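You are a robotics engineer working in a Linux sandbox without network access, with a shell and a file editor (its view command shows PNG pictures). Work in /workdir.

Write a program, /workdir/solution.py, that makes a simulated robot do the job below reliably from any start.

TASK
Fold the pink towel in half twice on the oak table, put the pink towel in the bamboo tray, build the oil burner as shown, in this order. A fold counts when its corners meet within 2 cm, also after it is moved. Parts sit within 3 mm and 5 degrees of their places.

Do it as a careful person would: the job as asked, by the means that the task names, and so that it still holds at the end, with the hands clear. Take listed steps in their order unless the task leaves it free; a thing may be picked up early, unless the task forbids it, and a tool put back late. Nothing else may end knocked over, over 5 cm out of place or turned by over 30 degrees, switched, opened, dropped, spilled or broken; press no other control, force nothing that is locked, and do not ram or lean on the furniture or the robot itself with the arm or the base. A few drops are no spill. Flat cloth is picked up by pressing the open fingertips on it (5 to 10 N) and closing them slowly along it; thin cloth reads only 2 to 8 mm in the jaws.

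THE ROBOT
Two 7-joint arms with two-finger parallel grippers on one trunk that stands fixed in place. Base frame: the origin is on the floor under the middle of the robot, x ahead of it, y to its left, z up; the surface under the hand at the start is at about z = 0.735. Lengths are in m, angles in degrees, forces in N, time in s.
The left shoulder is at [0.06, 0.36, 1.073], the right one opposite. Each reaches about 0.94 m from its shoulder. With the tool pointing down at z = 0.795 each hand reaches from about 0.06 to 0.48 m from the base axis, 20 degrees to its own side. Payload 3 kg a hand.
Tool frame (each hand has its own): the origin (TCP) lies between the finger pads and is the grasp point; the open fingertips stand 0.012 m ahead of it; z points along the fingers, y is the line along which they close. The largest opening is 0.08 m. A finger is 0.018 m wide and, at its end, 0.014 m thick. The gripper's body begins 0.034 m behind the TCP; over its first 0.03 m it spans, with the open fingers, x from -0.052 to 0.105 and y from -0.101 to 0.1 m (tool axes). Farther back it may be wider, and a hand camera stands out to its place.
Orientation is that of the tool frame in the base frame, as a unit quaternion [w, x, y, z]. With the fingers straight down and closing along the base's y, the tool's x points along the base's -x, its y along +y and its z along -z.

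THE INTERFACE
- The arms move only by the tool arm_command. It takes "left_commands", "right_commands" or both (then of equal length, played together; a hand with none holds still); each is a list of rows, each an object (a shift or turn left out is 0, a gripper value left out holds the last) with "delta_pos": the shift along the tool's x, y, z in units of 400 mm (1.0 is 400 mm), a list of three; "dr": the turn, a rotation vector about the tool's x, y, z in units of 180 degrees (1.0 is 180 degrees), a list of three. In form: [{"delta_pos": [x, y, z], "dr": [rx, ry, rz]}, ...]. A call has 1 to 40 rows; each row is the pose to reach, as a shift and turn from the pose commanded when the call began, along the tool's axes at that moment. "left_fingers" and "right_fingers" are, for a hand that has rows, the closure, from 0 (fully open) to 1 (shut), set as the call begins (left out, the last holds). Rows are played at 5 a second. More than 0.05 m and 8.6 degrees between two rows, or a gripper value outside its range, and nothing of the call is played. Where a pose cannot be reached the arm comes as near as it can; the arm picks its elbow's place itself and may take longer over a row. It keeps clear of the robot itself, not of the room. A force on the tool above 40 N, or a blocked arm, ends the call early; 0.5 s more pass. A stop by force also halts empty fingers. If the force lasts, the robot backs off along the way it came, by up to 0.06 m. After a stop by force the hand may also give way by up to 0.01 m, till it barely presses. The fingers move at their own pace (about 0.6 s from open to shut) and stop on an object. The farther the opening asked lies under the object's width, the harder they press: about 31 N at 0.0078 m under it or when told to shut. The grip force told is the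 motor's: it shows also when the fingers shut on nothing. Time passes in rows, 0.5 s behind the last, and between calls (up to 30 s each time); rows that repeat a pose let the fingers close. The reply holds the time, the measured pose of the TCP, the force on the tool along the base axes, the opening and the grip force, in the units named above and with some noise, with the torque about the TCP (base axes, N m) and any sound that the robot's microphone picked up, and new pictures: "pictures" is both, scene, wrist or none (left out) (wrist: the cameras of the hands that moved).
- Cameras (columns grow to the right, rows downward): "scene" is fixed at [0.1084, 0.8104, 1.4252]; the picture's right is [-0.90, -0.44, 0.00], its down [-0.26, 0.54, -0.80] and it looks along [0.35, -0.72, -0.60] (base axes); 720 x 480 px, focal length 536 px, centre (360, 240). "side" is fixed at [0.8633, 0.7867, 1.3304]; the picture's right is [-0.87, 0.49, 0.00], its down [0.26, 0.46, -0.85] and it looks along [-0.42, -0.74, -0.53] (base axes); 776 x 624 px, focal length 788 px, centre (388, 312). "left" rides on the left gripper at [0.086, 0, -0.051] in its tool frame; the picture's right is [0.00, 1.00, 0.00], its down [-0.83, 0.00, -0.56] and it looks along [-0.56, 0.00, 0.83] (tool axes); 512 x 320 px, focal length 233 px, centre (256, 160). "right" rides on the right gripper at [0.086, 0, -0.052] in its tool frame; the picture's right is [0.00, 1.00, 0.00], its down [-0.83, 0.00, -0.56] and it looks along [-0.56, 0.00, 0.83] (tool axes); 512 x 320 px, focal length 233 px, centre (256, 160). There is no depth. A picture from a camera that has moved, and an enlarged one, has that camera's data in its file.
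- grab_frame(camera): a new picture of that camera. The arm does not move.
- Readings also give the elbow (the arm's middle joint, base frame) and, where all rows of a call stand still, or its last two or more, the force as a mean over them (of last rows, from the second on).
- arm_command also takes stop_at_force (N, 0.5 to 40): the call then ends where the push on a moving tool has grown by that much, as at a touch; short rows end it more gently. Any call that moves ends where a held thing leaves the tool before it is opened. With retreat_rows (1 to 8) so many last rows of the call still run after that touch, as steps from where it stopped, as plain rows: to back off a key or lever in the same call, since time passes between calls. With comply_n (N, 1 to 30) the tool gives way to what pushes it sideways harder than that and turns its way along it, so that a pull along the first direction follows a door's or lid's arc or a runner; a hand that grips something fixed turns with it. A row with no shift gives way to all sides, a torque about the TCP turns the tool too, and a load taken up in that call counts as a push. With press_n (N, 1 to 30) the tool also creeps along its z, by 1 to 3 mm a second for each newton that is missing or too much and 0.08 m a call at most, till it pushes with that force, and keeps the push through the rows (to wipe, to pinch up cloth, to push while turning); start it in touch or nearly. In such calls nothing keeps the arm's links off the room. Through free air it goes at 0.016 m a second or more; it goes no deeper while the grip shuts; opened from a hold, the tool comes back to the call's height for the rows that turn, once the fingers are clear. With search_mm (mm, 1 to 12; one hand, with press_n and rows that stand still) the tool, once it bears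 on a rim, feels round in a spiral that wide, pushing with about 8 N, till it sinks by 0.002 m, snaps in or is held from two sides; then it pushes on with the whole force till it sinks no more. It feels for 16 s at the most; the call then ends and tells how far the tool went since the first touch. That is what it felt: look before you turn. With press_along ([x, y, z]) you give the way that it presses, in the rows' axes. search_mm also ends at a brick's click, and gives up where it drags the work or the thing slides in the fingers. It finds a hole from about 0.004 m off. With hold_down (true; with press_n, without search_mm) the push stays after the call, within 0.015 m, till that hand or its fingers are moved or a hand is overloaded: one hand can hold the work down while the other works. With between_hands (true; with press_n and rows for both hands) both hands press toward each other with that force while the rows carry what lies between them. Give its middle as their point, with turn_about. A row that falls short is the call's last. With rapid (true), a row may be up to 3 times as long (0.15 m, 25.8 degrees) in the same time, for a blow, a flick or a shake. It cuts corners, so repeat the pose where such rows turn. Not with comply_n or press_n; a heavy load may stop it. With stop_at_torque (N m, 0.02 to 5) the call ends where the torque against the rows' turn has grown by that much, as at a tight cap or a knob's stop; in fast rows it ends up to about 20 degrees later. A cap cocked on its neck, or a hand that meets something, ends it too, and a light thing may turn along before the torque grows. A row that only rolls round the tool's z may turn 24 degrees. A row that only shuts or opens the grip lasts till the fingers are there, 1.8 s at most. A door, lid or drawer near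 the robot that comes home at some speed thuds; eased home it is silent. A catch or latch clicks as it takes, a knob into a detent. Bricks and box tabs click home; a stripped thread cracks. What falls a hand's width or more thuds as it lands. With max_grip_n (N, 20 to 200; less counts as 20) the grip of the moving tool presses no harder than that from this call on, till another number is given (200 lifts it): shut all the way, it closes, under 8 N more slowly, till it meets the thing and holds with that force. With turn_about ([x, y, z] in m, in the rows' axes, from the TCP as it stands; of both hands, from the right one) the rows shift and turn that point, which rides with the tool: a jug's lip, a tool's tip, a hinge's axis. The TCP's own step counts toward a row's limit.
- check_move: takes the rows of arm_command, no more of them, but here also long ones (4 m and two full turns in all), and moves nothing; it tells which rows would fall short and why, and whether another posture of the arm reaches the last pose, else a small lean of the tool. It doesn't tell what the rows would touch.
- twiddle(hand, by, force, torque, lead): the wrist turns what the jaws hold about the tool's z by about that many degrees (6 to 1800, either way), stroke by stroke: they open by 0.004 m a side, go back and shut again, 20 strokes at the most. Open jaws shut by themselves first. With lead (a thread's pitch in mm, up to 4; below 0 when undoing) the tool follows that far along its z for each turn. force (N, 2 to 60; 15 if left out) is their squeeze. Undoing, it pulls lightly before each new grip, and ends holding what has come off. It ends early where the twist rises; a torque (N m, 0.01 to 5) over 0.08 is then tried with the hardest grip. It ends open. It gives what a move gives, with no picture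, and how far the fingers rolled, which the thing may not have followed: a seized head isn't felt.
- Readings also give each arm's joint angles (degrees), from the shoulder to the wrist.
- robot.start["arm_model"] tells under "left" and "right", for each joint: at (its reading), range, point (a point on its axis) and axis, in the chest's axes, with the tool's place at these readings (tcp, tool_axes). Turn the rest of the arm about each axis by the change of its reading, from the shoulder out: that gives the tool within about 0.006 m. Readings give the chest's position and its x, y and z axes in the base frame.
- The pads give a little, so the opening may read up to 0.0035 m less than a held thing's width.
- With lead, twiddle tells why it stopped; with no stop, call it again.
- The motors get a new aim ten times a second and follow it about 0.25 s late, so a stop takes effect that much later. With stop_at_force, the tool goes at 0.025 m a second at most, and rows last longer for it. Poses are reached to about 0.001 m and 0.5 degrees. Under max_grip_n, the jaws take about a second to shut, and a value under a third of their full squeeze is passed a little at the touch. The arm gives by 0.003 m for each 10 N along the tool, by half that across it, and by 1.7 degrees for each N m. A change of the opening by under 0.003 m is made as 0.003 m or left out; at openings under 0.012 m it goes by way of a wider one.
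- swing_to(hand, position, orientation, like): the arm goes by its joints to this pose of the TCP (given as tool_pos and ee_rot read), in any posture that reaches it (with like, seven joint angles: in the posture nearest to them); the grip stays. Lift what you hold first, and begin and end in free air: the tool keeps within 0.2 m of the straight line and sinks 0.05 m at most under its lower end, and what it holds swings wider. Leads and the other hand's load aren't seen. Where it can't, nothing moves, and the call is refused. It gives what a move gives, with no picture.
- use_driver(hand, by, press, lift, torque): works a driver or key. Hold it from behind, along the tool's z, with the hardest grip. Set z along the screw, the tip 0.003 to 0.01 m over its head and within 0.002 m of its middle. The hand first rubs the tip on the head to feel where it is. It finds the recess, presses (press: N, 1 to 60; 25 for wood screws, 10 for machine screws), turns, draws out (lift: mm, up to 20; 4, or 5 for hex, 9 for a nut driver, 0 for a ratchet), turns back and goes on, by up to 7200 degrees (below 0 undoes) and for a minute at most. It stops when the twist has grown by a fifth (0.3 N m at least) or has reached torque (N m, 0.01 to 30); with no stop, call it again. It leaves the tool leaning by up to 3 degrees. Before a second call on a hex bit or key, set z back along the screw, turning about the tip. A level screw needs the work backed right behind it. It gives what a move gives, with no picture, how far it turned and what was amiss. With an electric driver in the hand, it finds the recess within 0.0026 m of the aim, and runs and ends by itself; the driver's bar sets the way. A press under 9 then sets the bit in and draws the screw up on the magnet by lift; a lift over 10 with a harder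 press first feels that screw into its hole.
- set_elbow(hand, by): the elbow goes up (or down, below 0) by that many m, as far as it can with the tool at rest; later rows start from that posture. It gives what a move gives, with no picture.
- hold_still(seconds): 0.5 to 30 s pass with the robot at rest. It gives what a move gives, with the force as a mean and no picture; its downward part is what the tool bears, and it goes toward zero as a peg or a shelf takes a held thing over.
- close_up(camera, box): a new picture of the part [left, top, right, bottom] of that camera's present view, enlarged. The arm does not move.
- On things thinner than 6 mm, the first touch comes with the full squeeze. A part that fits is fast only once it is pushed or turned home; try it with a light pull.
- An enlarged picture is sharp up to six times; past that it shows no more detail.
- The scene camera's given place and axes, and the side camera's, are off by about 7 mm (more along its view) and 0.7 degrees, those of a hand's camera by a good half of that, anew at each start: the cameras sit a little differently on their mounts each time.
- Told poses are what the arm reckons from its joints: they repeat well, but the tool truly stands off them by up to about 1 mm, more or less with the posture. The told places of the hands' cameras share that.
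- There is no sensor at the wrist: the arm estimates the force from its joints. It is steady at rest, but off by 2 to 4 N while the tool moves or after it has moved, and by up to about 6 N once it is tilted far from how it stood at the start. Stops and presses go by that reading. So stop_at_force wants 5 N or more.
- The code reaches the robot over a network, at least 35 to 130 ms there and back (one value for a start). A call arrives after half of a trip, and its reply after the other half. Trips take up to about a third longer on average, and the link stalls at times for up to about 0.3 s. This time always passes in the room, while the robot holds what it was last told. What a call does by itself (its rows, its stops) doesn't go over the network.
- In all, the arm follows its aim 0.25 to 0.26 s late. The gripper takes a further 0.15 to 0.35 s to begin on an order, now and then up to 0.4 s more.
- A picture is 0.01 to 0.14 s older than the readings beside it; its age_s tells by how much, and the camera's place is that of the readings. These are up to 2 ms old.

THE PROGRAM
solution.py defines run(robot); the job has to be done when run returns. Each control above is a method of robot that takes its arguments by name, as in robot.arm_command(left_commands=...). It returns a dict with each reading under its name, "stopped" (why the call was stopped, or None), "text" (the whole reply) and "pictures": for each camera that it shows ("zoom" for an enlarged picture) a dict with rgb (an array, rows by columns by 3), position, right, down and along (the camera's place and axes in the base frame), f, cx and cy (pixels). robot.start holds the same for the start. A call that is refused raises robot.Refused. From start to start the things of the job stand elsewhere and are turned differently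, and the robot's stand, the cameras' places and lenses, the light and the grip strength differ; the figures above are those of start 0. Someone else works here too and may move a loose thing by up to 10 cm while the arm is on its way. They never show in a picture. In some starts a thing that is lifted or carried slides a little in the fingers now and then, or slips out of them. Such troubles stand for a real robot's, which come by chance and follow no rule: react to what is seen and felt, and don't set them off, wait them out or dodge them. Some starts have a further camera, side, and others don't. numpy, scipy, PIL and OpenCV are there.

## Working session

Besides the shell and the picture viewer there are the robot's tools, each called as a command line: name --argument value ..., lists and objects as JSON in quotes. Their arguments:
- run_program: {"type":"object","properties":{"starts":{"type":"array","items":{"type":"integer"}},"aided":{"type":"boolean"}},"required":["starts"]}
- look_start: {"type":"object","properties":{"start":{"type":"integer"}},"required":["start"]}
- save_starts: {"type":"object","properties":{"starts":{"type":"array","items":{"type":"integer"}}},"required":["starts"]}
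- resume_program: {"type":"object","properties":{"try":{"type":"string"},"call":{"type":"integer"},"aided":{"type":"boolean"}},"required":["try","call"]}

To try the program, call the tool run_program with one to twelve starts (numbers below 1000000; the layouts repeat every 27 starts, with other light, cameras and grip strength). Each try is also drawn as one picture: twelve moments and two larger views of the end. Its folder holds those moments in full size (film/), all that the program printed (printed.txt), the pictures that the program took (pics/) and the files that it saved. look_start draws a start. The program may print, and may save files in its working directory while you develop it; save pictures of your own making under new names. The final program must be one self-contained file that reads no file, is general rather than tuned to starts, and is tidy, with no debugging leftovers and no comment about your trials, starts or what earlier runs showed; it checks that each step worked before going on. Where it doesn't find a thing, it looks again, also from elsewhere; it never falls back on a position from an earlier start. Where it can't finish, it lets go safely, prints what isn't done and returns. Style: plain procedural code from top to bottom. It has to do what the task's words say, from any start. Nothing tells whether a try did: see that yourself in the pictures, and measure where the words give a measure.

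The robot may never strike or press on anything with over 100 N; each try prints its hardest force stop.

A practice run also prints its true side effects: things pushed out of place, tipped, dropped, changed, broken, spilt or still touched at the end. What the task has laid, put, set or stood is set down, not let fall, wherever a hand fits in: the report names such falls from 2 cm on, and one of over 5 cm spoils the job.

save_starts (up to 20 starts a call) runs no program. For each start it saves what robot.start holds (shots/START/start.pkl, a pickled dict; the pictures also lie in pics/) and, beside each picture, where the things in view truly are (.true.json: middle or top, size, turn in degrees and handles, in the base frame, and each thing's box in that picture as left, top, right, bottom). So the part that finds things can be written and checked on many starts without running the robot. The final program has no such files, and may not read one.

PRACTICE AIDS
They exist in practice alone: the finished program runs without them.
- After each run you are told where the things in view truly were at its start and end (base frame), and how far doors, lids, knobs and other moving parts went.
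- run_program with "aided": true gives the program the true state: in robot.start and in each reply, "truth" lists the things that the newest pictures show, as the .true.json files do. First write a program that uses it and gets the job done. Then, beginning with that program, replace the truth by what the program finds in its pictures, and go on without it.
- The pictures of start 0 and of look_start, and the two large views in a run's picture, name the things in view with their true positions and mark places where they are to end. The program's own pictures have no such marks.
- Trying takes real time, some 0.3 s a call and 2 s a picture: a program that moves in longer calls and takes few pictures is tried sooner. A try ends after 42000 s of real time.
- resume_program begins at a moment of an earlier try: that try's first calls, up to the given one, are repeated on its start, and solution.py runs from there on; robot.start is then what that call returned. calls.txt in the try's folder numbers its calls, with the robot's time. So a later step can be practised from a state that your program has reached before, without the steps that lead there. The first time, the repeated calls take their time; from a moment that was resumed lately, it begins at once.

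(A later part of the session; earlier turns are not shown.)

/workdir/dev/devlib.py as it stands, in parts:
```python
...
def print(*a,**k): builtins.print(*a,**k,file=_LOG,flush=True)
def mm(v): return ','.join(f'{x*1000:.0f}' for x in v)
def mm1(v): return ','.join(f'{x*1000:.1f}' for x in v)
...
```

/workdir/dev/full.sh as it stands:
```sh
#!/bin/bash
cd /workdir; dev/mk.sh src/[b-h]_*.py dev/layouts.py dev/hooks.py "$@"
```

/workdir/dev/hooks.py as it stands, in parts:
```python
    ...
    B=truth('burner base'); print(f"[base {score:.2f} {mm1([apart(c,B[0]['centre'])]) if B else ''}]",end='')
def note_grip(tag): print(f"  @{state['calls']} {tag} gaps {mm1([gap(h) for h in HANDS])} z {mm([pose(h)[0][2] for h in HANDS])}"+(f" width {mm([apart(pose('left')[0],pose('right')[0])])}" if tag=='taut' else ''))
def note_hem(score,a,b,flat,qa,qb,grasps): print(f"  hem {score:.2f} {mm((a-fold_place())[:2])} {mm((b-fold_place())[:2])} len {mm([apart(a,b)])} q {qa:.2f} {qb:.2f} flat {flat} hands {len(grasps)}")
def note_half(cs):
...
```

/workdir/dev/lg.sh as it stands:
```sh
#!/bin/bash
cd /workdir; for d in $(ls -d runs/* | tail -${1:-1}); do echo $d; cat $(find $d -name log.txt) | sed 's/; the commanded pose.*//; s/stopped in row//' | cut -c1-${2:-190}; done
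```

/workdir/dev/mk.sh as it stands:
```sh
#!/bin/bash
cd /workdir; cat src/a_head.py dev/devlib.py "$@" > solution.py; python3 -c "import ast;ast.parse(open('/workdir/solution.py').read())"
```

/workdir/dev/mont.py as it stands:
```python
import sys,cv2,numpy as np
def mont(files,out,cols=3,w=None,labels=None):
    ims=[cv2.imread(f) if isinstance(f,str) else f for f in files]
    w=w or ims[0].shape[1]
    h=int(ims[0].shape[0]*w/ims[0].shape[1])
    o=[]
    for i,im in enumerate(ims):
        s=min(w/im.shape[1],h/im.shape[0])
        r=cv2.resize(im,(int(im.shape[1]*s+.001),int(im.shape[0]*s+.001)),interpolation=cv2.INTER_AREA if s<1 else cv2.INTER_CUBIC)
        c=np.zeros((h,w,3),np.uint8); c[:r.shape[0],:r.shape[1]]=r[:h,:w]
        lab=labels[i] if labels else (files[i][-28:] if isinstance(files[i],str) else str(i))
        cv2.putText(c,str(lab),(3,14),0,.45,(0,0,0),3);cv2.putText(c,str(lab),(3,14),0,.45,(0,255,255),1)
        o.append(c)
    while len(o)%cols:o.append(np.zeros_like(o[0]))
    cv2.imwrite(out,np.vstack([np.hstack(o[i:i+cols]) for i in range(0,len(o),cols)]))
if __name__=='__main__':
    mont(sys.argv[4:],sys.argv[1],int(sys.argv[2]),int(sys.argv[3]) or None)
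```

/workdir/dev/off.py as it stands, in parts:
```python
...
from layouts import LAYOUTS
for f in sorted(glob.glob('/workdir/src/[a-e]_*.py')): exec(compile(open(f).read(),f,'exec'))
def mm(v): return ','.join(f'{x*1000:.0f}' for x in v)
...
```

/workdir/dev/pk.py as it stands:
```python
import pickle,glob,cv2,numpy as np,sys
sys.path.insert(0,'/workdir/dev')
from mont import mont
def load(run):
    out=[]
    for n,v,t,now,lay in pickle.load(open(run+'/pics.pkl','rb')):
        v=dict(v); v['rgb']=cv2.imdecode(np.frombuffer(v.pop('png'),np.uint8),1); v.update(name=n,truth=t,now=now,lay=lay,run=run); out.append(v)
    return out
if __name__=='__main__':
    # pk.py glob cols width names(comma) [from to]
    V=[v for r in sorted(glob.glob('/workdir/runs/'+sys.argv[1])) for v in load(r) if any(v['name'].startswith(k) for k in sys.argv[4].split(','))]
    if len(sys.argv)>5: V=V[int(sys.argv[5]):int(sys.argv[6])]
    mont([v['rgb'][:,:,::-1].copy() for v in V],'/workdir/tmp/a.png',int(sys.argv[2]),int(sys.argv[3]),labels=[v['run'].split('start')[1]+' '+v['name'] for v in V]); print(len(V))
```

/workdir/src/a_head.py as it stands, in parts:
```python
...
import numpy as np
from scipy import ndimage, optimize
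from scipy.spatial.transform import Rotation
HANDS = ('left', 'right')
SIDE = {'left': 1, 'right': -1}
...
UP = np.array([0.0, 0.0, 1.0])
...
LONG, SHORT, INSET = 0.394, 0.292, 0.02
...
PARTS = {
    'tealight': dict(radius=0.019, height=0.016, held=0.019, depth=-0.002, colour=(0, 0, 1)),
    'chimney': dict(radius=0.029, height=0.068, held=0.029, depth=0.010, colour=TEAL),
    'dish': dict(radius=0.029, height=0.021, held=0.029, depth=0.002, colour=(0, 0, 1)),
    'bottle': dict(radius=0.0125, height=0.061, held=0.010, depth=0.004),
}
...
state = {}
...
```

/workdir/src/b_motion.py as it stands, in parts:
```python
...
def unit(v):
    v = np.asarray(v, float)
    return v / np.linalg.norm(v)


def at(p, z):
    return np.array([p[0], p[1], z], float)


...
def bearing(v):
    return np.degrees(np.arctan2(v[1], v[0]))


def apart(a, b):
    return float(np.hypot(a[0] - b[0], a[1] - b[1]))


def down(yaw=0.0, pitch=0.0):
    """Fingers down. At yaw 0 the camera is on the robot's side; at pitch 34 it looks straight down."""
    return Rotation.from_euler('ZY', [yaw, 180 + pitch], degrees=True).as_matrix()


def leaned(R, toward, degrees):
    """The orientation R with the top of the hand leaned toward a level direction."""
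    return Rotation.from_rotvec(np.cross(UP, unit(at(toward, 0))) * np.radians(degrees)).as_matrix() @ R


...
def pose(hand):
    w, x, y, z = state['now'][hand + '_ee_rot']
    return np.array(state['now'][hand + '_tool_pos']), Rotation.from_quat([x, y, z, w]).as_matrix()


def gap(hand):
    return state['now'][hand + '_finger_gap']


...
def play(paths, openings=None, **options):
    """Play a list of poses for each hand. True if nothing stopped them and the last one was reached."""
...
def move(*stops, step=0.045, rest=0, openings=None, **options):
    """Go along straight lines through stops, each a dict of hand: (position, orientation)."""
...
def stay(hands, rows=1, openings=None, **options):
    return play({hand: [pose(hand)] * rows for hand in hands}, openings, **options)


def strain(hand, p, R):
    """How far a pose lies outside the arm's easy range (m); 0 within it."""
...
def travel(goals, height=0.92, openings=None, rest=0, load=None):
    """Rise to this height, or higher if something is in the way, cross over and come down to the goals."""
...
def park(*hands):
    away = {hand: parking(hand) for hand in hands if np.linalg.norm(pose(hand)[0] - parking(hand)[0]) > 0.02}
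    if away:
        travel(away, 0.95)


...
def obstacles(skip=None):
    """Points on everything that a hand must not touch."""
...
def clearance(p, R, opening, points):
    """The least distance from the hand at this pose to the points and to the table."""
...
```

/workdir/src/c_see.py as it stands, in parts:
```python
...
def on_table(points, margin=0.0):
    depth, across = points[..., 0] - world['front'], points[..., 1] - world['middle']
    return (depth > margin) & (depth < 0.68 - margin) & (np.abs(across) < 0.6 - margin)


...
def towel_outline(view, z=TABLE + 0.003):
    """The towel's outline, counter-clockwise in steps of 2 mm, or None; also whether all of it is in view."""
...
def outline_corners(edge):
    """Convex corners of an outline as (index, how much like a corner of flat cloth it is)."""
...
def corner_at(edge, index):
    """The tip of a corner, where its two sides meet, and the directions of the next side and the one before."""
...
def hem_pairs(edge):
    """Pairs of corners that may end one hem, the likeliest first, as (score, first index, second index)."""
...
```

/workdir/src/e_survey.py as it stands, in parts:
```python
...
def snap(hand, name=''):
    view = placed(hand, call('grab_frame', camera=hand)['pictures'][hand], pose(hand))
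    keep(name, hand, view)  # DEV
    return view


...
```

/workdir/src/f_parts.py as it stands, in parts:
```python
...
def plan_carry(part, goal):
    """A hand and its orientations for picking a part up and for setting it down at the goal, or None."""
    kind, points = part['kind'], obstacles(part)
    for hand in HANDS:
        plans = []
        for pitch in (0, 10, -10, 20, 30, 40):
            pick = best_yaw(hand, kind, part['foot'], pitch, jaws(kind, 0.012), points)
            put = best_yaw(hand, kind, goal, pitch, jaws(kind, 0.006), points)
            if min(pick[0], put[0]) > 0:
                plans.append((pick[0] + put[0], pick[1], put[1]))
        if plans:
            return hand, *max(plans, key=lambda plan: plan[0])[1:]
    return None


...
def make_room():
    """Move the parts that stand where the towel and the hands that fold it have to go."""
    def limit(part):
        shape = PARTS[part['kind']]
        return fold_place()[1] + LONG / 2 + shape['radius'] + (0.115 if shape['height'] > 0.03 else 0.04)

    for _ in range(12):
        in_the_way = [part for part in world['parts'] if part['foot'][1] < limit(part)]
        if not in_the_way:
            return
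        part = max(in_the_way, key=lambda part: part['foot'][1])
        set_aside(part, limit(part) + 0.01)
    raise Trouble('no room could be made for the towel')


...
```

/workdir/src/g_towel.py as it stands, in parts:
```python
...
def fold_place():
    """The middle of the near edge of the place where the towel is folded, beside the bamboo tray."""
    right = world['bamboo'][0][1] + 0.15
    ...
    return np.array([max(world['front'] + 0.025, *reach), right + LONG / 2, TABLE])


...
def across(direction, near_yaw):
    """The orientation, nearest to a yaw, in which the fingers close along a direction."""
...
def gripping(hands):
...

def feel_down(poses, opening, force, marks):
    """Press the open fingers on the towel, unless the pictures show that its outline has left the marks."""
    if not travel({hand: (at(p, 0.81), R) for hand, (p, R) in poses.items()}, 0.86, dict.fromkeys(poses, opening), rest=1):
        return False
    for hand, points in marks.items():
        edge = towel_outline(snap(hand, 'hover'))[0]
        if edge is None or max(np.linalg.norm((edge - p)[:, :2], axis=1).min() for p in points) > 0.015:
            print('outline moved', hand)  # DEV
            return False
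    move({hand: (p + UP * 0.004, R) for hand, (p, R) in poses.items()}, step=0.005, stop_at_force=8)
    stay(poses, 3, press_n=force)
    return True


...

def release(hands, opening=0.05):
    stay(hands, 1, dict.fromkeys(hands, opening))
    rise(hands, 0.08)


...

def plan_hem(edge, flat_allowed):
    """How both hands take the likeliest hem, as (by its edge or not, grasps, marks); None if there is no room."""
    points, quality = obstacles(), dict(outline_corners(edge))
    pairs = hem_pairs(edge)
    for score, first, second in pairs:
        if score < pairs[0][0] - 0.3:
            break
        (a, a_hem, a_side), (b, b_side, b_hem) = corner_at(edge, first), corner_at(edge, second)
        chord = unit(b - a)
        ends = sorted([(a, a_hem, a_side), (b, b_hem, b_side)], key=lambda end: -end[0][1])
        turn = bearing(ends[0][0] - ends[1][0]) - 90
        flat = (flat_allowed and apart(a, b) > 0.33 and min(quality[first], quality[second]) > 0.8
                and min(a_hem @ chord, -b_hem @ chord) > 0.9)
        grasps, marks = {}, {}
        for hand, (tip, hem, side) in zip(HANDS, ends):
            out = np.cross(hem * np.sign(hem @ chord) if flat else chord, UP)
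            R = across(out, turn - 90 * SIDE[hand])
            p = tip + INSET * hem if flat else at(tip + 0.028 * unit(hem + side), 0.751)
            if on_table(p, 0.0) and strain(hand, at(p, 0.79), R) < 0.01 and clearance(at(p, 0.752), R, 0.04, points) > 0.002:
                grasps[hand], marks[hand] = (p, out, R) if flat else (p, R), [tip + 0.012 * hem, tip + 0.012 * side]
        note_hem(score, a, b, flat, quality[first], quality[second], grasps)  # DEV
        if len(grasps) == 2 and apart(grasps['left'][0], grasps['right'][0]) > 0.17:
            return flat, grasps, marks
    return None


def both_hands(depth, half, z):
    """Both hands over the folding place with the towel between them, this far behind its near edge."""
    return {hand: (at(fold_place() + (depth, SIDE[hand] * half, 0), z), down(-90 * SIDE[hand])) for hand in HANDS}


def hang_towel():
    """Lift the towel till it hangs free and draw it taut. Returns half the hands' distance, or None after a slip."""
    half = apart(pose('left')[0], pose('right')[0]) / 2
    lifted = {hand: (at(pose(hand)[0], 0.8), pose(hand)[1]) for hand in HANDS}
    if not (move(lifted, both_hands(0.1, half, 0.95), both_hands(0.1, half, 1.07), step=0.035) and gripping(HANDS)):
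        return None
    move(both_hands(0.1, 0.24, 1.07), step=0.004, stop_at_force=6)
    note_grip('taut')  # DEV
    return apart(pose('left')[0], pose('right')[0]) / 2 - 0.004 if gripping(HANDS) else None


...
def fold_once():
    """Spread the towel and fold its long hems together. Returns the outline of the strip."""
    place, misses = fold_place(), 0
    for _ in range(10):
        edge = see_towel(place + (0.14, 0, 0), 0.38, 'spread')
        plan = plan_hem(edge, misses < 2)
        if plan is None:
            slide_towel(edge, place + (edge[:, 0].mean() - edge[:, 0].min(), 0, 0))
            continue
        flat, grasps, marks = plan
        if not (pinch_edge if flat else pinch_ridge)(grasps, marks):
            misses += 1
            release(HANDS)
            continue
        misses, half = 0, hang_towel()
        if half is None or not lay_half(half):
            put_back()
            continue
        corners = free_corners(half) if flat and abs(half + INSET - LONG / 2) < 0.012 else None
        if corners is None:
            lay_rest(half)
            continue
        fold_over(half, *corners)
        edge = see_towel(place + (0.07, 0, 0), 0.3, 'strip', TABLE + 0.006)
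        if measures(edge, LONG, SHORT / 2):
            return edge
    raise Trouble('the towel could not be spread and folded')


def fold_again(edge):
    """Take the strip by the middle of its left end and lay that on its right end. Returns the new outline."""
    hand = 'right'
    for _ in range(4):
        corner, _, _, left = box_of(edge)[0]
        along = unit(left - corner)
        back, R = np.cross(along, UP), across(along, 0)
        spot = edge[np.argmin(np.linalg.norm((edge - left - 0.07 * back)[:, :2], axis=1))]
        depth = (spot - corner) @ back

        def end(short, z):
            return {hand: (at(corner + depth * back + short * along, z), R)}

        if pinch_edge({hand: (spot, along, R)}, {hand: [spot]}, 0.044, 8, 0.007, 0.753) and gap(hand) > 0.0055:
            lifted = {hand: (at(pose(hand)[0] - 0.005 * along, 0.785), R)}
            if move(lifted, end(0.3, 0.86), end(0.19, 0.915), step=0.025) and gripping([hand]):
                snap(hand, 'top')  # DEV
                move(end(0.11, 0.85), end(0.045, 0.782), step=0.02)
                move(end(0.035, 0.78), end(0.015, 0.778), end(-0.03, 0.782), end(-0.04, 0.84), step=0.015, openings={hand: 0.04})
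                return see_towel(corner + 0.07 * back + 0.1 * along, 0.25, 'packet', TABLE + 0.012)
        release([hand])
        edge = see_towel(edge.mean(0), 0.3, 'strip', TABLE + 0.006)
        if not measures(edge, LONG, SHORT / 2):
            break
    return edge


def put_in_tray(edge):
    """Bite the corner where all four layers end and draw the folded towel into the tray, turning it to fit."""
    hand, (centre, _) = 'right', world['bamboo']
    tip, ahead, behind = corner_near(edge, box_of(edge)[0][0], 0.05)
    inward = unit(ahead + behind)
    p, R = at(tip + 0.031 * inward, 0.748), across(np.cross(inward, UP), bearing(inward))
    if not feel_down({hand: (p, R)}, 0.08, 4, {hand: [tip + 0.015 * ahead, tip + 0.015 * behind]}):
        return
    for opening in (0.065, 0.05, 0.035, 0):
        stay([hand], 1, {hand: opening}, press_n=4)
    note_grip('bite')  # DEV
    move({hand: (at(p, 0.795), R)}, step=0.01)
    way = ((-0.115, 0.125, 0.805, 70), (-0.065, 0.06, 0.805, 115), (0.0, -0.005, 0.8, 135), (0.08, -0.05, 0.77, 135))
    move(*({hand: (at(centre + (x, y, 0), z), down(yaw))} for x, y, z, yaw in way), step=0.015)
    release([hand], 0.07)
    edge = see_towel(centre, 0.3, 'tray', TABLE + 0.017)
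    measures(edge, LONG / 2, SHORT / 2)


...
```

run_program --starts '[2,8]' --aided true

```text
start 2: the program ran to its end; ended at 72 s after 33 calls; force stops 0; side effects: none; picture: runs/024_start2/film.png
truly, at the start (base frame, m): pink towel middle [0.55, -0.074, 0.754], its own corners [[0.551, -0.006, 0.738], [0.428, -0.101, 0.738], [0.634, -0.185, 0.74], [0.641, 0.035, 0.741]], 34% lying open; oak table top [0.685, -0.09, 0.735], turned -90.0 degrees; bamboo tray top [0.545, -0.435, 0.74], turned -90.0 degrees; burner base middle [0.613, 0.245, 0.746], turned -90.0 degrees; unlit tealight middle [0.49, 0.094, 0.743], turned -142.0 degrees; burner chimney middle [0.748, 0.223, 0.769], turned -14.0 degrees; oil dish middle [0.482, 0.295, 0.749], turned 95.0 degrees; geranium oil bottle middle [0.432, 0.41, 0.765], turned -139.0 degrees; geranium oil bottle middle [0.462, 0.034, 0.765], turned 160.0 degrees; burner parts tray middle [0.535, 0.255, 0.739], turned -90.0 degrees; bamboo tray middle [0.545, -0.435, 0.745], turned -90.0 degrees; oil burner leaflet middle [0.824, -0.043, 0.868], turned -93.0 degrees
truly, at the end (base frame, m): pink towel middle [0.55, -0.074, 0.754], its own corners [[0.551, -0.006, 0.738], [0.428, -0.101, 0.738], [0.634, -0.185, 0.74], [0.641, 0.035, 0.741]], 34% lying open; oak table top [0.685, -0.09, 0.735], turned -90.0 degrees; bamboo tray top [0.545, -0.435, 0.74], turned -90.0 degrees; burner base middle [0.613, 0.245, 0.746], turned -90.0 degrees; unlit tealight middle [0.49, 0.094, 0.743], turned -142.0 degrees; burner chimney middle [0.83, 0.217, 0.769], turned -15.0 degrees; oil dish middle [0.482, 0.295, 0.749], turned 95.0 degrees; geranium oil bottle middle [0.432, 0.41, 0.765],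 turned -139.0 degrees; geranium oil bottle middle [0.462, 0.034, 0.765], turned 160.0 degrees; bamboo tray middle [0.545, -0.435, 0.745], turned -90.0 degrees; burner parts tray middle [0.535, 0.255, 0.739], turned -90.0 degrees

start 8: the program ran to its end; ended at 337 s after 164 calls; force stops 0; side effects: none; picture: runs/024_start8/film.png
truly, at the start (base frame, m): pink towel middle [0.531, -0.011, 0.754], its own corners [[0.498, 0.057, 0.738], [0.431, -0.084, 0.738], [0.66, -0.074, 0.739], [0.541, 0.123, 0.738]], 33% lying open; oak table top [0.635, -0.04, 0.735], turned -90.0 degrees; bamboo tray top [0.495, -0.385, 0.74], turned -90.0 degrees; burner base middle [0.563, 0.295, 0.746], turned -90.0 degrees; unlit tealight middle [0.483, 0.228, 0.747], turned -147.0 degrees; burner chimney middle [0.391, 0.335, 0.773], turned -169.0 degrees; oil dish middle [0.396, 0.109, 0.745], turned 22.0 degrees; geranium oil bottle middle [0.681, 0.257, 0.765], turned 138.0 degrees; geranium oil bottle middle [0.33, 0.258, 0.765], turned 41.0 degrees; burner parts tray middle [0.485, 0.305, 0.739], turned -90.0 degrees; oil burner leaflet middle [0.848, -0.075, 0.868], turned -93.0 degrees; bamboo tray middle [0.495, -0.385, 0.745], turned -90.0 degrees
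truly, at the end (base frame, m): pink towel middle [0.435, -0.036, 0.75], its own corners [[0.344, 0.011, 0.738], [0.341, -0.123, 0.738], [0.583, -0.076, 0.739], [0.392, 0.104, 0.739]], 40% lying open; oak table top [0.635, -0.04, 0.735], turned -90.0 degrees; bamboo tray top [0.495, -0.385, 0.74], turned -90.0 degrees; burner base middle [0.563, 0.295, 0.746], turned -90.0 degrees; unlit tealight middle [0.483, 0.228, 0.747], turned -147.0 degrees; burner chimney middle [0.391, 0.335, 0.773], turned -169.0 degrees; oil dish middle [0.397, 0.244, 0.749], turned 23.0 degrees; geranium oil bottle middle [0.676, 0.305, 0.765], turned 138.0 degrees; geranium oil bottle middle [0.396, 0.445, 0.765], turned 11.0 degrees; face scrub tube middle [0.564, -0.812, 1.125], turned -179.0 degrees; bamboo tray middle [0.495, -0.385, 0.745], turned -90.0 degrees; face scrub tube middle [0.647, -0.81, 1.125], turned -179.0 degrees; burner parts tray middle [0.485, 0.305, 0.739], turned -90.0 degrees; day cream jar middle [0.349, -0.822, 1.077], turned -179.0 degrees; face scrub tube middle [0.726, -0.81, 1.125], turned 179.0 degrees; face scrub tube middle [0.562, -0.871, 1.125], turned -178.0 degrees
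```

```bash
cd /workdir && dev/lg.sh 2 230
```

```text
runs/024_start2
survey [0.73 0.96 0.88] layout 2 table 1,-2 bamboo 1,-1 leaflet 2,-0
@18 parts [0.98 0.99 0.54 0.88 0.85 0.79 0.58]
@21 chimney l yaws -40,-40 pitch -10   pre chimney q 0.05 err 71.6 0
@32 parts [0.98 0.98 0.68 0.85 0.86 0.8  0.58]
Not done: the chimney cannot be moved
END t 72.4 calls 33
runs/024_start8
survey [0.86 0.94 0.9 ] layout 8 table 1,4 bamboo 1,1 leaflet 2,-0
@18 parts [0.97 0.99 0.68 0.77 0.94 0.68 0.65]
@21 bottle l yaws -40,-40 pitch -0 dz 0.2 @33 bottle l yaws -50,-80 pitch 20 dz 0.1 @44 dish l yaws -40,-40 pitch 10 dz -0.2 @58 t=99.6 spread: open 0.33 169,94 102,-47 331,-37 212,160
  hem 1.84 318,-76 214,161 len 259 q 0.49 0.81 flat False hands 2
  @64 ridge gaps 0.0,3.9 z 757,753
@69 t=124.0 spread: open 0.34 152,85 102,-47 323,-42 208,163
  hem 2.31 303,-81 209,164 len 263 q 0.89 0.89 flat False hands 2
  @75 ridge gaps 0.0,3.9 z 756,753
@80 t=152.2 spread: open 0.34 144,86 102,-47 325,-41 202,164
  hem 1.77 334,1 204,166 len 209 q 0.39 0.80 flat False hands 2
  hem 1.69 305,-82 204,166 len 267 q 0.72 0.80 flat False hands 2
  @86 ridge gaps 0.0,3.9 z 755,753
@91 t=177.4 spread: open 0.35 139,84 102,-47 323,-41 194,166
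  hem 2.18 345,21 196,168 len 209 q 0.73 0.65 flat False hands 2
@98 t=189.7 spread: open 0.36 42,60 12,-86 247,-52 99,142
  hem 1.90 231,-98 99,143 len 275 q 0.63 0.71 flat False hands 2
  @104 ridge gaps 0.0,4.2 z 755,752
@109 t=218.2 spread: open 0.36 37,58 12,-86 243,-57 92,143
  hem 2.12 245,8 94,143 len 203 q 0.53 0.84 flat False hands 2
  hem 1.98 228,-103 94,143 len 280 q 0.81 0.84 flat False hands 2
  @115 ridge gaps 0.0,4.2 z 755,752
@120 t=242.5 spread: open 0.38 32,56 12,-86 243,-53 83,142
  hem 1.78 248,15 85,143 len 208 q 0.37 0.71 flat False hands 2
  hem 1.78 230,-101 85,143 len 284 q 0.83 0.71 flat False hands 2
  @126 ridge gaps 0.0,4.6 z 755,753
@131 t=266.9 spread: open 0.38 27,53 12,-86 242,-55 75,141
  hem 1.90 233,-103 75,142 len 292 q 0.97 0.74 flat False hands 2
  @137 ridge gaps 0.0,4.5 z 755,753
@142 t=291.1 spread: open 0.39 22,52 12,-86 248,-49 70,142
  hem 1.81 237,-99 70,144 len 295 q 0.88 0.75 flat False hands 2
  @148 ridge gaps 0.0,4.6 z 755,753
@153 t=316.0 spread: open 0.4 18,50 12,-86 251,-45 67,142
@155 t=317.4 spread: open 0.4 18,50 12,-86 251,-45 67,142
  hem 1.76 244,-93 67,143 len 296 q 0.87 0.64 flat False hands 2
  @161 ridge gaps 0.0,4.6 z 755,753
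Not done: the towel could not be spread and folded
END t 337.2 calls 164
```

```bash
cd /workdir && python3 dev/pk.py '024_start8' 3 512 spread,hover 0 9; grep -n "press_n" runs/024_start8/calls.txt | head -4 | cut -c1-400; grep -n "def \|press" dev/c0.py | head -30
```

```text
9
2:def say(tag,r=None):
4:def pinch(pts,opening=.04,force=7,mode='press'):
9:    r=play({h:[pose(h)]*4 for h in pts},press_n=force); say('pressed')
10:    r=play({h:[pose(h)] for h in pts},{h:1 for h in pts},press_n=force); say('shut')
11:def both(x,yc,w,z,tilt=0):
13:def through(ways,step=.03,**kw):
20:def short(r):
22:def tow(tag='',cam='right'):
29:def tips(h): return zoom(h,[176,170,336,270])
30:def unit(v): return np.asarray(v,float)/np.linalg.norm(v)
31:def pinch(pts,opening=.04,force=7,shut=1):
35:    r=play({h:[pose(h)]*3 for h in pts},press_n=force); say('pressed')
36:    r=play({h:[pose(h)] for h in pts},{h:shut[h] if isinstance(shut,dict) else shut for h in pts},press_n=force); say('shut')
37:def spot(cam,P,half=40):
40:def wide(h): return zoom(h,[96,80,416,280])
41:def lean(R,d,deg):
45:def short(r):
47:def yaw_for(h,n,pref):
50:def edge_pinch(spec,opening=.04,roll=5,out=.005,shuts=(.3,.6,1),z=.74):
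59:    play({h:[pose(h)]*3 for h in g},press_n=7)
61:    for s in shuts: play({h:[pose(h)] for h in g},{h:f0+(1-f0)*s for h in g},press_n=7)
65:def top(x,y):
67:def P3(p,z): return np.array([p[0],p[1],z])
68:def edge_pinch(spec,opening=.04,roll=5,out=.005,gaps=(.03,.02,.01),z=.74,pin=1.0,force=6):
75:    play({h:[pose(h)]*3 for h in g},press_n=force)
79:        play({h:[(pose(h)[0]-pin*spec[h][1]*(last-gp)/2*k,pose(h)[1]) for k in (.5,1)] for h in g},{h:1-gp/.08 for h in g},press_n=force); last=gp
80:    play({h:[pose(h)] for h in g},{h:1 for h in g},press_n=force)
```

View /workdir/tmp/a.png

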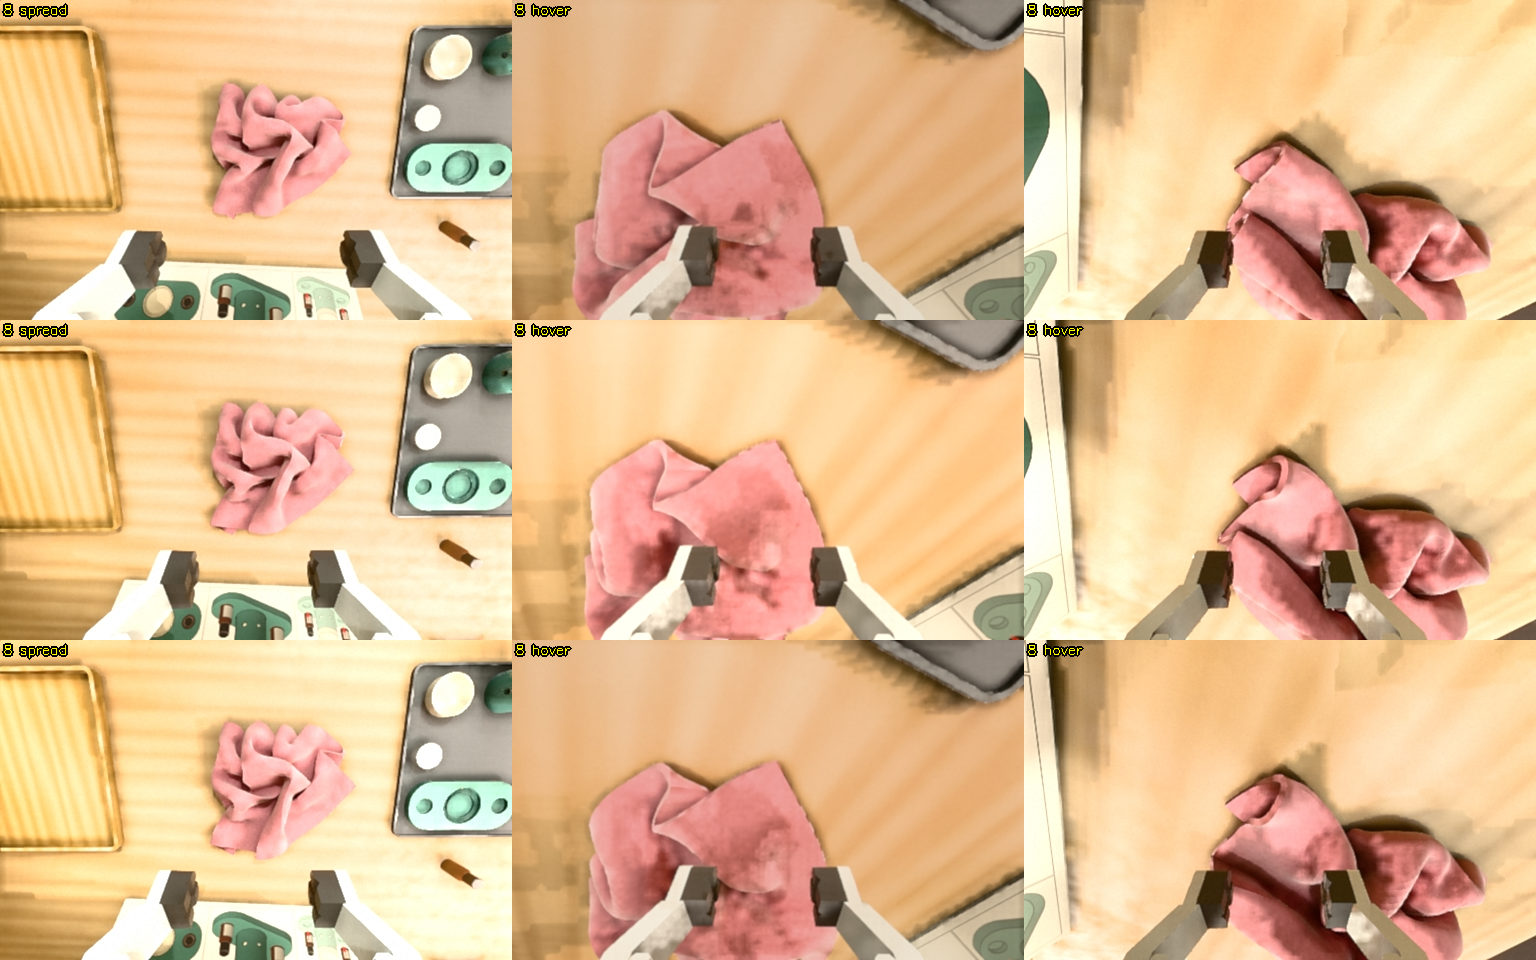

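```bash
cd /workdir && python3 - <<'E'
p='/workdir/src/'
s=open(p+'g_towel.py').read()
a=s.index('def feel_down'); b=s.index('def release')
s=s[:a]+'''def marks_near(edge, p):
    return edge[np.linalg.norm((edge - p)[:, :2], axis=1) < 0.03]


def press_on(hand, p, R, opening, force, marks):
    """Press the open fingers down at p, shifted as a close look shows these marks of the outline to be.

    False, with nothing touched, if the outline is no longer there."""
    if not travel({hand: (at(p, 0.81), R)}, 0.86, {hand: opening}, rest=1):
        return False
    edge = towel_outline(snap(hand, 'hover'), marks[0, 2])[0]
    if edge is None:
        return False
    tree, shift = spatial.cKDTree(edge), np.zeros(3)
    for _ in range(15):
        misses, nearest = tree.query(marks + shift)
        shift = (edge[nearest] - marks).mean(0)
    note_shift(hand, shift, misses)  # DEV
    if np.linalg.norm(shift) > 0.025 or np.median(misses) > 0.006:
        return False
    move({hand: (at(p + shift, 0.795), R)})
    move({hand: (p + shift + UP * 0.004, R)}, step=0.005, stop_at_force=8)
    stay([hand], 3, press_n=force)
    return True


def pinch_edge(hand, p, out, R, marks, opening=0.04, lean=5, beyond=0.005):
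    """Take flat cloth by its edge at p: the inner finger pins it while the outer one scoops the edge up against it."""
    if not press_on(hand, at(p - (opening / 2 - beyond) * out, 0.751), leaned(R, out, lean), opening, 6, marks):
        return False
    stroke = (opening - 0.012) / 3.2
    for k in (1, 2, 3):
        p, R = pose(hand)
        play({hand: [(p - out * stroke * share, R) for share in (0.25, 0.5)]}, {hand: opening - k * stroke}, press_n=6)
    stay([hand], 1, {hand: 0}, press_n=6, max_grip_n=200)
    note_grip('edge', hand)  # DEV
    return gripping([hand])


def bite(hand, p, R, opening, marks):
    """Take a corner of cloth between fingers that stand on the table on both sides of it."""
    if not press_on(hand, at(p, 0.748), R, opening, 5, marks):
        return False
    for step in np.arange(opening - 0.015, 0.025, -0.015):
        stay([hand], 1, {hand: step}, press_n=5)
    stay([hand], 1, {hand: 0}, press_n=5, max_grip_n=200)
    note_grip('bite', hand)  # DEV
    return gripping([hand])


'''+s[b:]
a=s.index('def plan_hem'); b=s.index('def both_hands')
s=s[:a]+'''def plan_hem(edge, flat_allowed):
    """How the hands take the corners of the likeliest hem; None if they have no room.

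    Returns whether the hem lies flat, and for each hand the corner's tip, the hem's and the side's direction
    from there, the orientation for taking it and the one for holding it."""
    points, quality = obstacles(), dict(outline_corners(edge))
    pairs = hem_pairs(edge)
    for score, first, second in pairs:
        if score < pairs[0][0] - 0.3:
            break
        (a, a_hem, a_side), (b, b_side, b_hem) = corner_at(edge, first), corner_at(edge, second)
        chord = unit(b - a)
        ends = sorted([(a, a_hem, a_side), (b, b_hem, b_side)], key=lambda end: -end[0][1])
        turn = bearing(ends[0][0] - ends[1][0]) - 90
        flat = (flat_allowed and apart(a, b) > 0.33 and min(quality[first], quality[second]) > 0.8
                and min(a_hem @ chord, -b_hem @ chord) > 0.9)
        grasps = {}
        for hand, (tip, hem, side) in zip(HANDS, ends):
            hold, inward = down(turn - 90 * SIDE[hand]), hem if flat else unit(hem + side)
            take, p = across(np.cross(inward, UP), turn - 90 * SIDE[hand]), tip + INSET * inward
            if on_table(p) and all(strain(hand, at(p, 0.79), R) < 0.01 and clearance(at(p, 0.752), R, 0.05, points) > 0.002
                                   for R in (take, hold)):
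                grasps[hand] = tip, hem, side, take, hold
        note_hem(score, a, b, flat, quality[first], quality[second], grasps)  # DEV
        if len(grasps) == 2 and apart(a, b) > 0.21:
            return flat, grasps
    return None


def take_hem(edge, flat, grasps):
    """Take the two corners of a hem, one after the other."""
    for hand, (tip, hem, side, take, hold) in grasps.items():
        marks, out = marks_near(edge, tip), -unit(side - (side @ hem) * hem)
        for attempt in range(3):
            if flat:
                taken = pinch_edge(hand, tip + INSET * hem, out, take, marks)
            else:
                depth = (0.02, 0.014, 0.028)[attempt]
                taken = bite(hand, tip + depth * unit(hem + side), take, 2 * depth + 0.016, marks)
            if taken or pose(hand)[0][2] > 0.8:
                break
            release([hand])
        if not taken:
            return False
        if not flat:
            move({hand: (pose(hand)[0] + UP * 0.012, hold)})
    return gripping(HANDS)


'''+s[b:]
s=s.replace('''        flat, grasps, marks = plan
        if not (pinch_edge if flat else pinch_ridge)(grasps, marks):
''','''        flat = plan[0]
        if not take_hem(edge, *plan):
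''').replace("note_grip('taut')","note_grip('taut', 'left')")
s=s.replace("pinch_edge({hand: (spot, along, R)}, {hand: [spot]}, 0.044, 8, 0.007, 0.753)","pinch_edge(hand, spot, along, R, marks_near(edge, spot), 0.044, 8, 0.007)")
a=s.index("    if not feel_down({hand: (p, R)}, 0.08"); b=s.index("    move({hand: (at(p, 0.795), R)}, step=0.01)")
s=s[:a]+"    if not bite(hand, p, R, 0.08, marks_near(edge, tip)):\n        return\n"+s[b:]
open(p+'g_towel.py','w').write(s)
s=open(p+'a_head.py').read().replace("ndimage, optimize","ndimage, optimize, spatial"); open(p+'a_head.py','w').write(s)
s=open(p+'f_parts.py').read()
s=s.replace("(0, 10, -10, 20, 30, 40)","(0, 10, -10, 20, -20, 30, -30, 40)")
s=s.replace("if part['foot'][1] < limit(part)]","if part['foot'][1] < limit(part)\n                      and part['foot'][0] - PARTS[part['kind']]['radius'] < fold_place()[0] + 0.33]")
open(p+'f_parts.py','w').write(s)
s=open('/workdir/dev/hooks.py').read()
a=s.index('def note_grip'); b=s.index('def note_hem')
s=s[:a]+'''def note_grip(tag,h): print(f"  @{state['calls']} taut {mm([apart(pose('left')[0],pose('right')[0])])} gaps {mm1([gap(h) for h in HANDS])}" if tag=='taut' else f"@{state['calls']} {tag} gap {mm1([gap(h)])} z {mm(pose(h)[0][2:])}")
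def note_shift(h,s,m): print(f"  {h[0]} shift {mm(s[:2])} ({mm1([np.median(m)])})",end=' ')
'''+s[b:]
open('/workdir/dev/hooks.py','w').write(s)
E
dev/full.sh
```

```text
(no output)
```

run_program --starts '[2,8]' --aided true

```text
start 2: the program ran to its end; ended at 190 s after 105 calls; force stops 0; side effects: none; picture: runs/025_start2/film.png
truly, at the start (base frame, m): pink towel middle [0.55, -0.074, 0.754], its own corners [[0.551, -0.006, 0.738], [0.428, -0.101, 0.738], [0.634, -0.185, 0.74], [0.641, 0.035, 0.741]], 34% lying open; oak table top [0.685, -0.09, 0.735], turned -90.0 degrees; bamboo tray top [0.545, -0.435, 0.74], turned -90.0 degrees; burner base middle [0.613, 0.245, 0.746], turned -90.0 degrees; unlit tealight middle [0.49, 0.094, 0.743], turned -142.0 degrees; burner chimney middle [0.748, 0.223, 0.769], turned -14.0 degrees; oil dish middle [0.482, 0.295, 0.749], turned 95.0 degrees; geranium oil bottle middle [0.432, 0.41, 0.765], turned -139.0 degrees; geranium oil bottle middle [0.462, 0.034, 0.765], turned 160.0 degrees; burner parts tray middle [0.535, 0.255, 0.739], turned -90.0 degrees; bamboo tray middle [0.545, -0.435, 0.745], turned -90.0 degrees; oil burner leaflet middle [0.824, -0.043, 0.868], turned -93.0 degrees
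truly, at the end (base frame, m): pink towel middle [0.55, -0.074, 0.754], its own corners [[0.551, -0.006, 0.738], [0.428, -0.101, 0.738], [0.634, -0.185, 0.74], [0.641, 0.035, 0.741]], 34% lying open; oak table top [0.685, -0.09, 0.735], turned -90.0 degrees; bamboo tray top [0.545, -0.435, 0.74], turned -90.0 degrees; burner base middle [0.613, 0.245, 0.746], turned -90.0 degrees; unlit tealight middle [0.487, 0.186, 0.747], turned 18.0 degrees; burner chimney middle [0.748, 0.223, 0.769], turned -14.0 degrees; oil dish middle [0.482, 0.295, 0.749], turned 95.0 degrees; geranium oil bottle middle [0.432, 0.41, 0.765], turned -139.0 degrees; geranium oil bottle middle [0.707, 0.305, 0.765], turned 160.0 degrees; bamboo tray middle [0.545, -0.435, 0.745], turned -90.0 degrees; burner parts tray middle [0.535, 0.255, 0.739], turned -90.0 degrees

start 8: the program ran to its end; ended at 187 s after 105 calls; force stops 0; side effects: none; picture: runs/025_start8/film.png
truly, at the start (base frame, m): pink towel middle [0.531, -0.011, 0.754], its own corners [[0.498, 0.057, 0.738], [0.431, -0.084, 0.738], [0.66, -0.074, 0.739], [0.541, 0.123, 0.738]], 33% lying open; oak table top [0.635, -0.04, 0.735], turned -90.0 degrees; bamboo tray top [0.495, -0.385, 0.74], turned -90.0 degrees; burner base middle [0.563, 0.295, 0.746], turned -90.0 degrees; unlit tealight middle [0.483, 0.228, 0.747], turned -147.0 degrees; burner chimney middle [0.391, 0.335, 0.773], turned -169.0 degrees; oil dish middle [0.396, 0.109, 0.745], turned 22.0 degrees; geranium oil bottle middle [0.681, 0.257, 0.765], turned 138.0 degrees; geranium oil bottle middle [0.33, 0.258, 0.765], turned 41.0 degrees; burner parts tray middle [0.485, 0.305, 0.739], turned -90.0 degrees; oil burner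 leaflet middle [0.848, -0.075, 0.868], turned -93.0 degrees; bamboo tray middle [0.495, -0.385, 0.745], turned -90.0 degrees
truly, at the end (base frame, m): pink towel middle [0.531, -0.011, 0.754], its own corners [[0.498, 0.057, 0.738], [0.431, -0.084, 0.738], [0.66, -0.074, 0.739], [0.541, 0.123, 0.738]], 33% lying open; oak table top [0.635, -0.04, 0.735], turned -90.0 degrees; bamboo tray top [0.495, -0.385, 0.74], turned -90.0 degrees; burner base middle [0.563, 0.295, 0.746], turned -90.0 degrees; unlit tealight middle [0.483, 0.228, 0.747], turned -147.0 degrees; burner chimney middle [0.391, 0.335, 0.773], turned -169.0 degrees; oil dish middle [0.396, 0.243, 0.749], turned 23.0 degrees; geranium oil bottle middle [0.681, 0.257, 0.765], turned 138.0 degrees; geranium oil bottle middle [0.396, 0.442, 0.765], turned 91.0 degrees; face scrub tube middle [0.564, -0.812, 1.125], turned -179.0 degrees; bamboo tray middle [0.495, -0.385, 0.745], turned -90.0 degrees; face scrub tube middle [0.647, -0.81, 1.125], turned -179.0 degrees; burner parts tray middle [0.485, 0.305, 0.739], turned -90.0 degrees; day cream jar middle [0.349, -0.822, 1.077], turned -179.0 degrees; face scrub tube middle [0.726, -0.81, 1.125], turned 179.0 degrees; face scrub tube middle [0.562, -0.871, 1.125], turned -178.0 degrees
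```

```bash
cd /workdir && dev/lg.sh 2 230
```

```text
runs/025_start2
survey [0.74 0.96 0.86] layout 2 table 1,-4 bamboo 3,-1 leaflet 2,-0
@18 parts [0.98 0.98 0.58 0.87 0.86 0.8  0.6 ]
@21 tealight l yaws -100,60 pitch -20 dz -0.4 @33 bottle l yaws -40,-40 pitch -0 dz 0.1 @47 t=87.2 spread: open 0.34 180,83 57,-12 263,-96 270,124
  hem 2.38 239,-128 273,122 len 252 q 0.71 0.85 flat False hands 2
  [@48 left hand out of reach, approached as far as the arm can: row 11 (row 11: the arm would meet the other arm; short by 0.004 m and 1.0 degrees)]
@53 t=97.2 spread: open 0.34 180,83 57,-12 263,-96 270,124
  hem 2.14 239,-128 273,122 len 253 q 0.53 0.81 flat False hands 2
  [@54 left hand out of reach, approached as far as the arm can: row 11 (row 11: the arm would meet the other arm; short by 0.004 m and 1.0 degrees)]
@59 t=108.2 spread: open 0.34 180,83 57,-12 263,-96 270,124
  hem 2.15 239,-128 274,123 len 253 q 0.60 0.75 flat False hands 2
  [@60 left hand out of reach, approached as far as the arm can: row 11 (row 11: the arm would meet the other arm; short by 0.005 m and 1.0 degrees)]
@65 t=118.0 spread: open 0.34 180,83 57,-12 263,-96 270,124
  hem 2.28 239,-128 273,122 len 252 q 0.64 0.84 flat False hands 2
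  [@66 left hand out of reach, approached as far as the arm can: row 12 (row 12: the arm would meet the other arm; short by 0.046 m and 6.0 degrees)]
@71 t=128.3 spread: open 0.34 180,83 57,-12 263,-96 270,124
  hem 2.05 239,-128 274,124 len 255 q 0.63 0.64 flat False hands 2
  [@72 left hand out of reach, approached as far as the arm can: row 11 (row 11: the arm would meet the other arm; short by 0.008 m and 1.0 degrees)]
@77 t=140.1 spread: open 0.34 180,83 57,-12 263,-96 270,124
  hem 2.36 239,-128 274,122 len 252 q 0.71 0.85 flat False hands 2
  [@78 left hand out of reach, approached as far as the arm can: row 11 (row 11: the arm would meet the other arm; short by 0.004 m and 1.0 degrees)]
@83 t=150.2 spread: open 0.34 180,83 57,-12 263,-96 270,124
  hem 2.35 240,-128 273,122 len 253 q 0.67 0.85 flat False hands 2
  [@84 left hand out of reach, approached as far as the arm can: row 11 (row 11: the arm would meet the other arm; short by 0.009 m and 1.0 degrees)]
@89 t=159.6 spread: open 0.34 180,83 57,-12 263,-96 270,124
  hem 2.33 239,-128 273,122 len 252 q 0.70 0.83 flat False hands 2
  [@90 left hand out of reach, approached as far as the arm can: row 11 (row 11: the arm would meet the other arm; short by 0.004 m and 1.0 degrees)]
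@95 t=171.1 spread: open 0.34 180,83 57,-12 263,-96 270,124
  hem 2.25 240,-128 274,123 len 253 q 0.61 0.82 flat False hands 2
  [@96 left hand out of reach, approached as far as the arm can: row 11 (row 11: the arm would meet the other arm; short by 0.005 m and 1.0 degrees)]
@101 t=181.2 spread: open 0.34 180,83 57,-12 263,-96 270,124
  hem 2.17 239,-128 273,122 len 253 q 0.55 0.82 flat False hands 2
  [@102 left hand out of reach, approached as far as the arm can: row 11 (row 11: the arm would meet the other arm; short by 0.004 m and 1.0 degrees)]
Not done: the towel could not be spread and folded
END t 190.2 calls 105
runs/025_start8
survey [0.88 0.93 0.92] layout 8 table 1,2 bamboo 1,1 leaflet 2,-0
@18 parts [0.97 0.99 0.73 0.77 0.94 0.65 0.62]
@21 bottle l yaws -50,0 pitch 20 dz -0.4 @33 dish l yaws -40,-40 pitch 10 dz 0.0 @47 t=82.6 spread: open 0.33 169,94 102,-47 331,-37 212,160
  hem 1.97 318,-76 214,160 len 258 q 0.59 0.80 flat False hands 2
  [@48 left hand out of reach, approached as far as the arm can: row 10 (row 10: the arm would meet the other arm; short by 0.011 m and 1.0 degrees)]
@53 t=93.6 spread: open 0.33 169,94 102,-47 331,-37 212,160
  hem 1.99 318,-77 215,161 len 259 q 0.63 0.79 flat False hands 2
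  [@54 left hand out of reach, approached as far as the arm can: row 10 (row 10: the arm would meet the other arm; short by 0.009 m and 1.0 degrees)]
@59 t=104.6 spread: open 0.33 169,94 102,-47 331,-37 212,160
  hem 2.17 317,-76 214,159 len 257 q 0.79 0.79 flat False hands 2
  [@60 left hand out of reach, approached as far as the arm can: row 10 (row 10: the arm would meet the other arm; short by 0.012 m and 1.0 degrees)]
@65 t=114.0 spread: open 0.33 169,94 102,-47 331,-37 212,160
  hem 2.14 317,-77 215,160 len 258 q 0.76 0.82 flat False hands 2
  [@66 left hand out of reach, approached as far as the arm can: row 10 (row 10: the arm would meet the other arm; short by 0.011 m and 1.0 degrees)]
@71 t=123.7 spread: open 0.33 169,94 102,-47 331,-37 212,160
  hem 2.12 318,-76 215,161 len 259 q 0.69 0.86 flat False hands 2
  [@72 left hand out of reach, approached as far as the arm can: row 10 (row 10: the arm would meet the other arm; short by 0.011 m and 1.0 degrees)]
@77 t=133.2 spread: open 0.33 169,94 102,-47 331,-37 212,160
  hem 1.45 317,-77 214,159 len 257 q 0.70 0.77 flat False hands 2
  [@78 left hand out of reach, approached as far as the arm can: row 10 (row 10: the arm would meet the other arm; short by 0.012 m and 1.0 degrees)]
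@83 t=143.4 spread: open 0.33 169,94 102,-47 331,-37 212,160
  hem 2.12 317,-77 214,161 len 259 q 0.66 0.89 flat False hands 2
  [@84 left hand out of reach, approached as far as the arm can: row 10 (row 10: the arm would meet the other arm; short by 0.009 m and 1.0 degrees)]
@89 t=154.2 spread: open 0.33 169,94 102,-47 331,-37 212,160
  hem 2.16 316,-76 214,160 len 257 q 0.82 0.74 flat False hands 2
  [@90 left hand out of reach, approached as far as the arm can: row 10 (row 10: the arm would meet the other arm; short by 0.011 m and 1.0 degrees)]
@95 t=164.9 spread: open 0.33 169,94 102,-47 331,-37 212,160
  hem 2.16 318,-77 214,160 len 258 q 0.76 0.82 flat False hands 2
  [@96 left hand out of reach, approached as far as the arm can: row 10 (row 10: the arm would meet the other arm; short by 0.011 m and 1.0 degrees)]
@101 t=176.7 spread: open 0.33 169,94 102,-47 331,-37 212,160
  hem 2.13 317,-76 213,160 len 258 q 0.72 0.82 flat False hands 2
  [@102 left hand out of reach, approached as far as the arm can: row 10 (row 10: the arm would meet the other arm; short by 0.011 m and 1.0 degrees)]
Not done: the towel could not be spread and folded
END t 186.8 calls 105
```

```bash
cd /workdir && python3 - <<'E'
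p='/workdir/src/'
s=open(p+'g_towel.py').read()
s=s.replace('''one after the other."""
''','''one after the other."""
    park('right')
''')
open(p+'g_towel.py','w').write(s)
E
cat > dev/lg.sh <<'E'
#!/bin/bash
# lg.sh runs width maxlines
cd /workdir; for d in $(ls -d runs/* | tail -${1:-1}); do echo $d; cat $d/log.txt | sed 's/; the commanded pose.*//; s/stopped in row//; s/out of reach, approached as far as the arm can/UNREACHED/' | cut -c1-${2:-190} | head -${3:-45}; done
E
dev/full.sh
```

```text
(no output)
```

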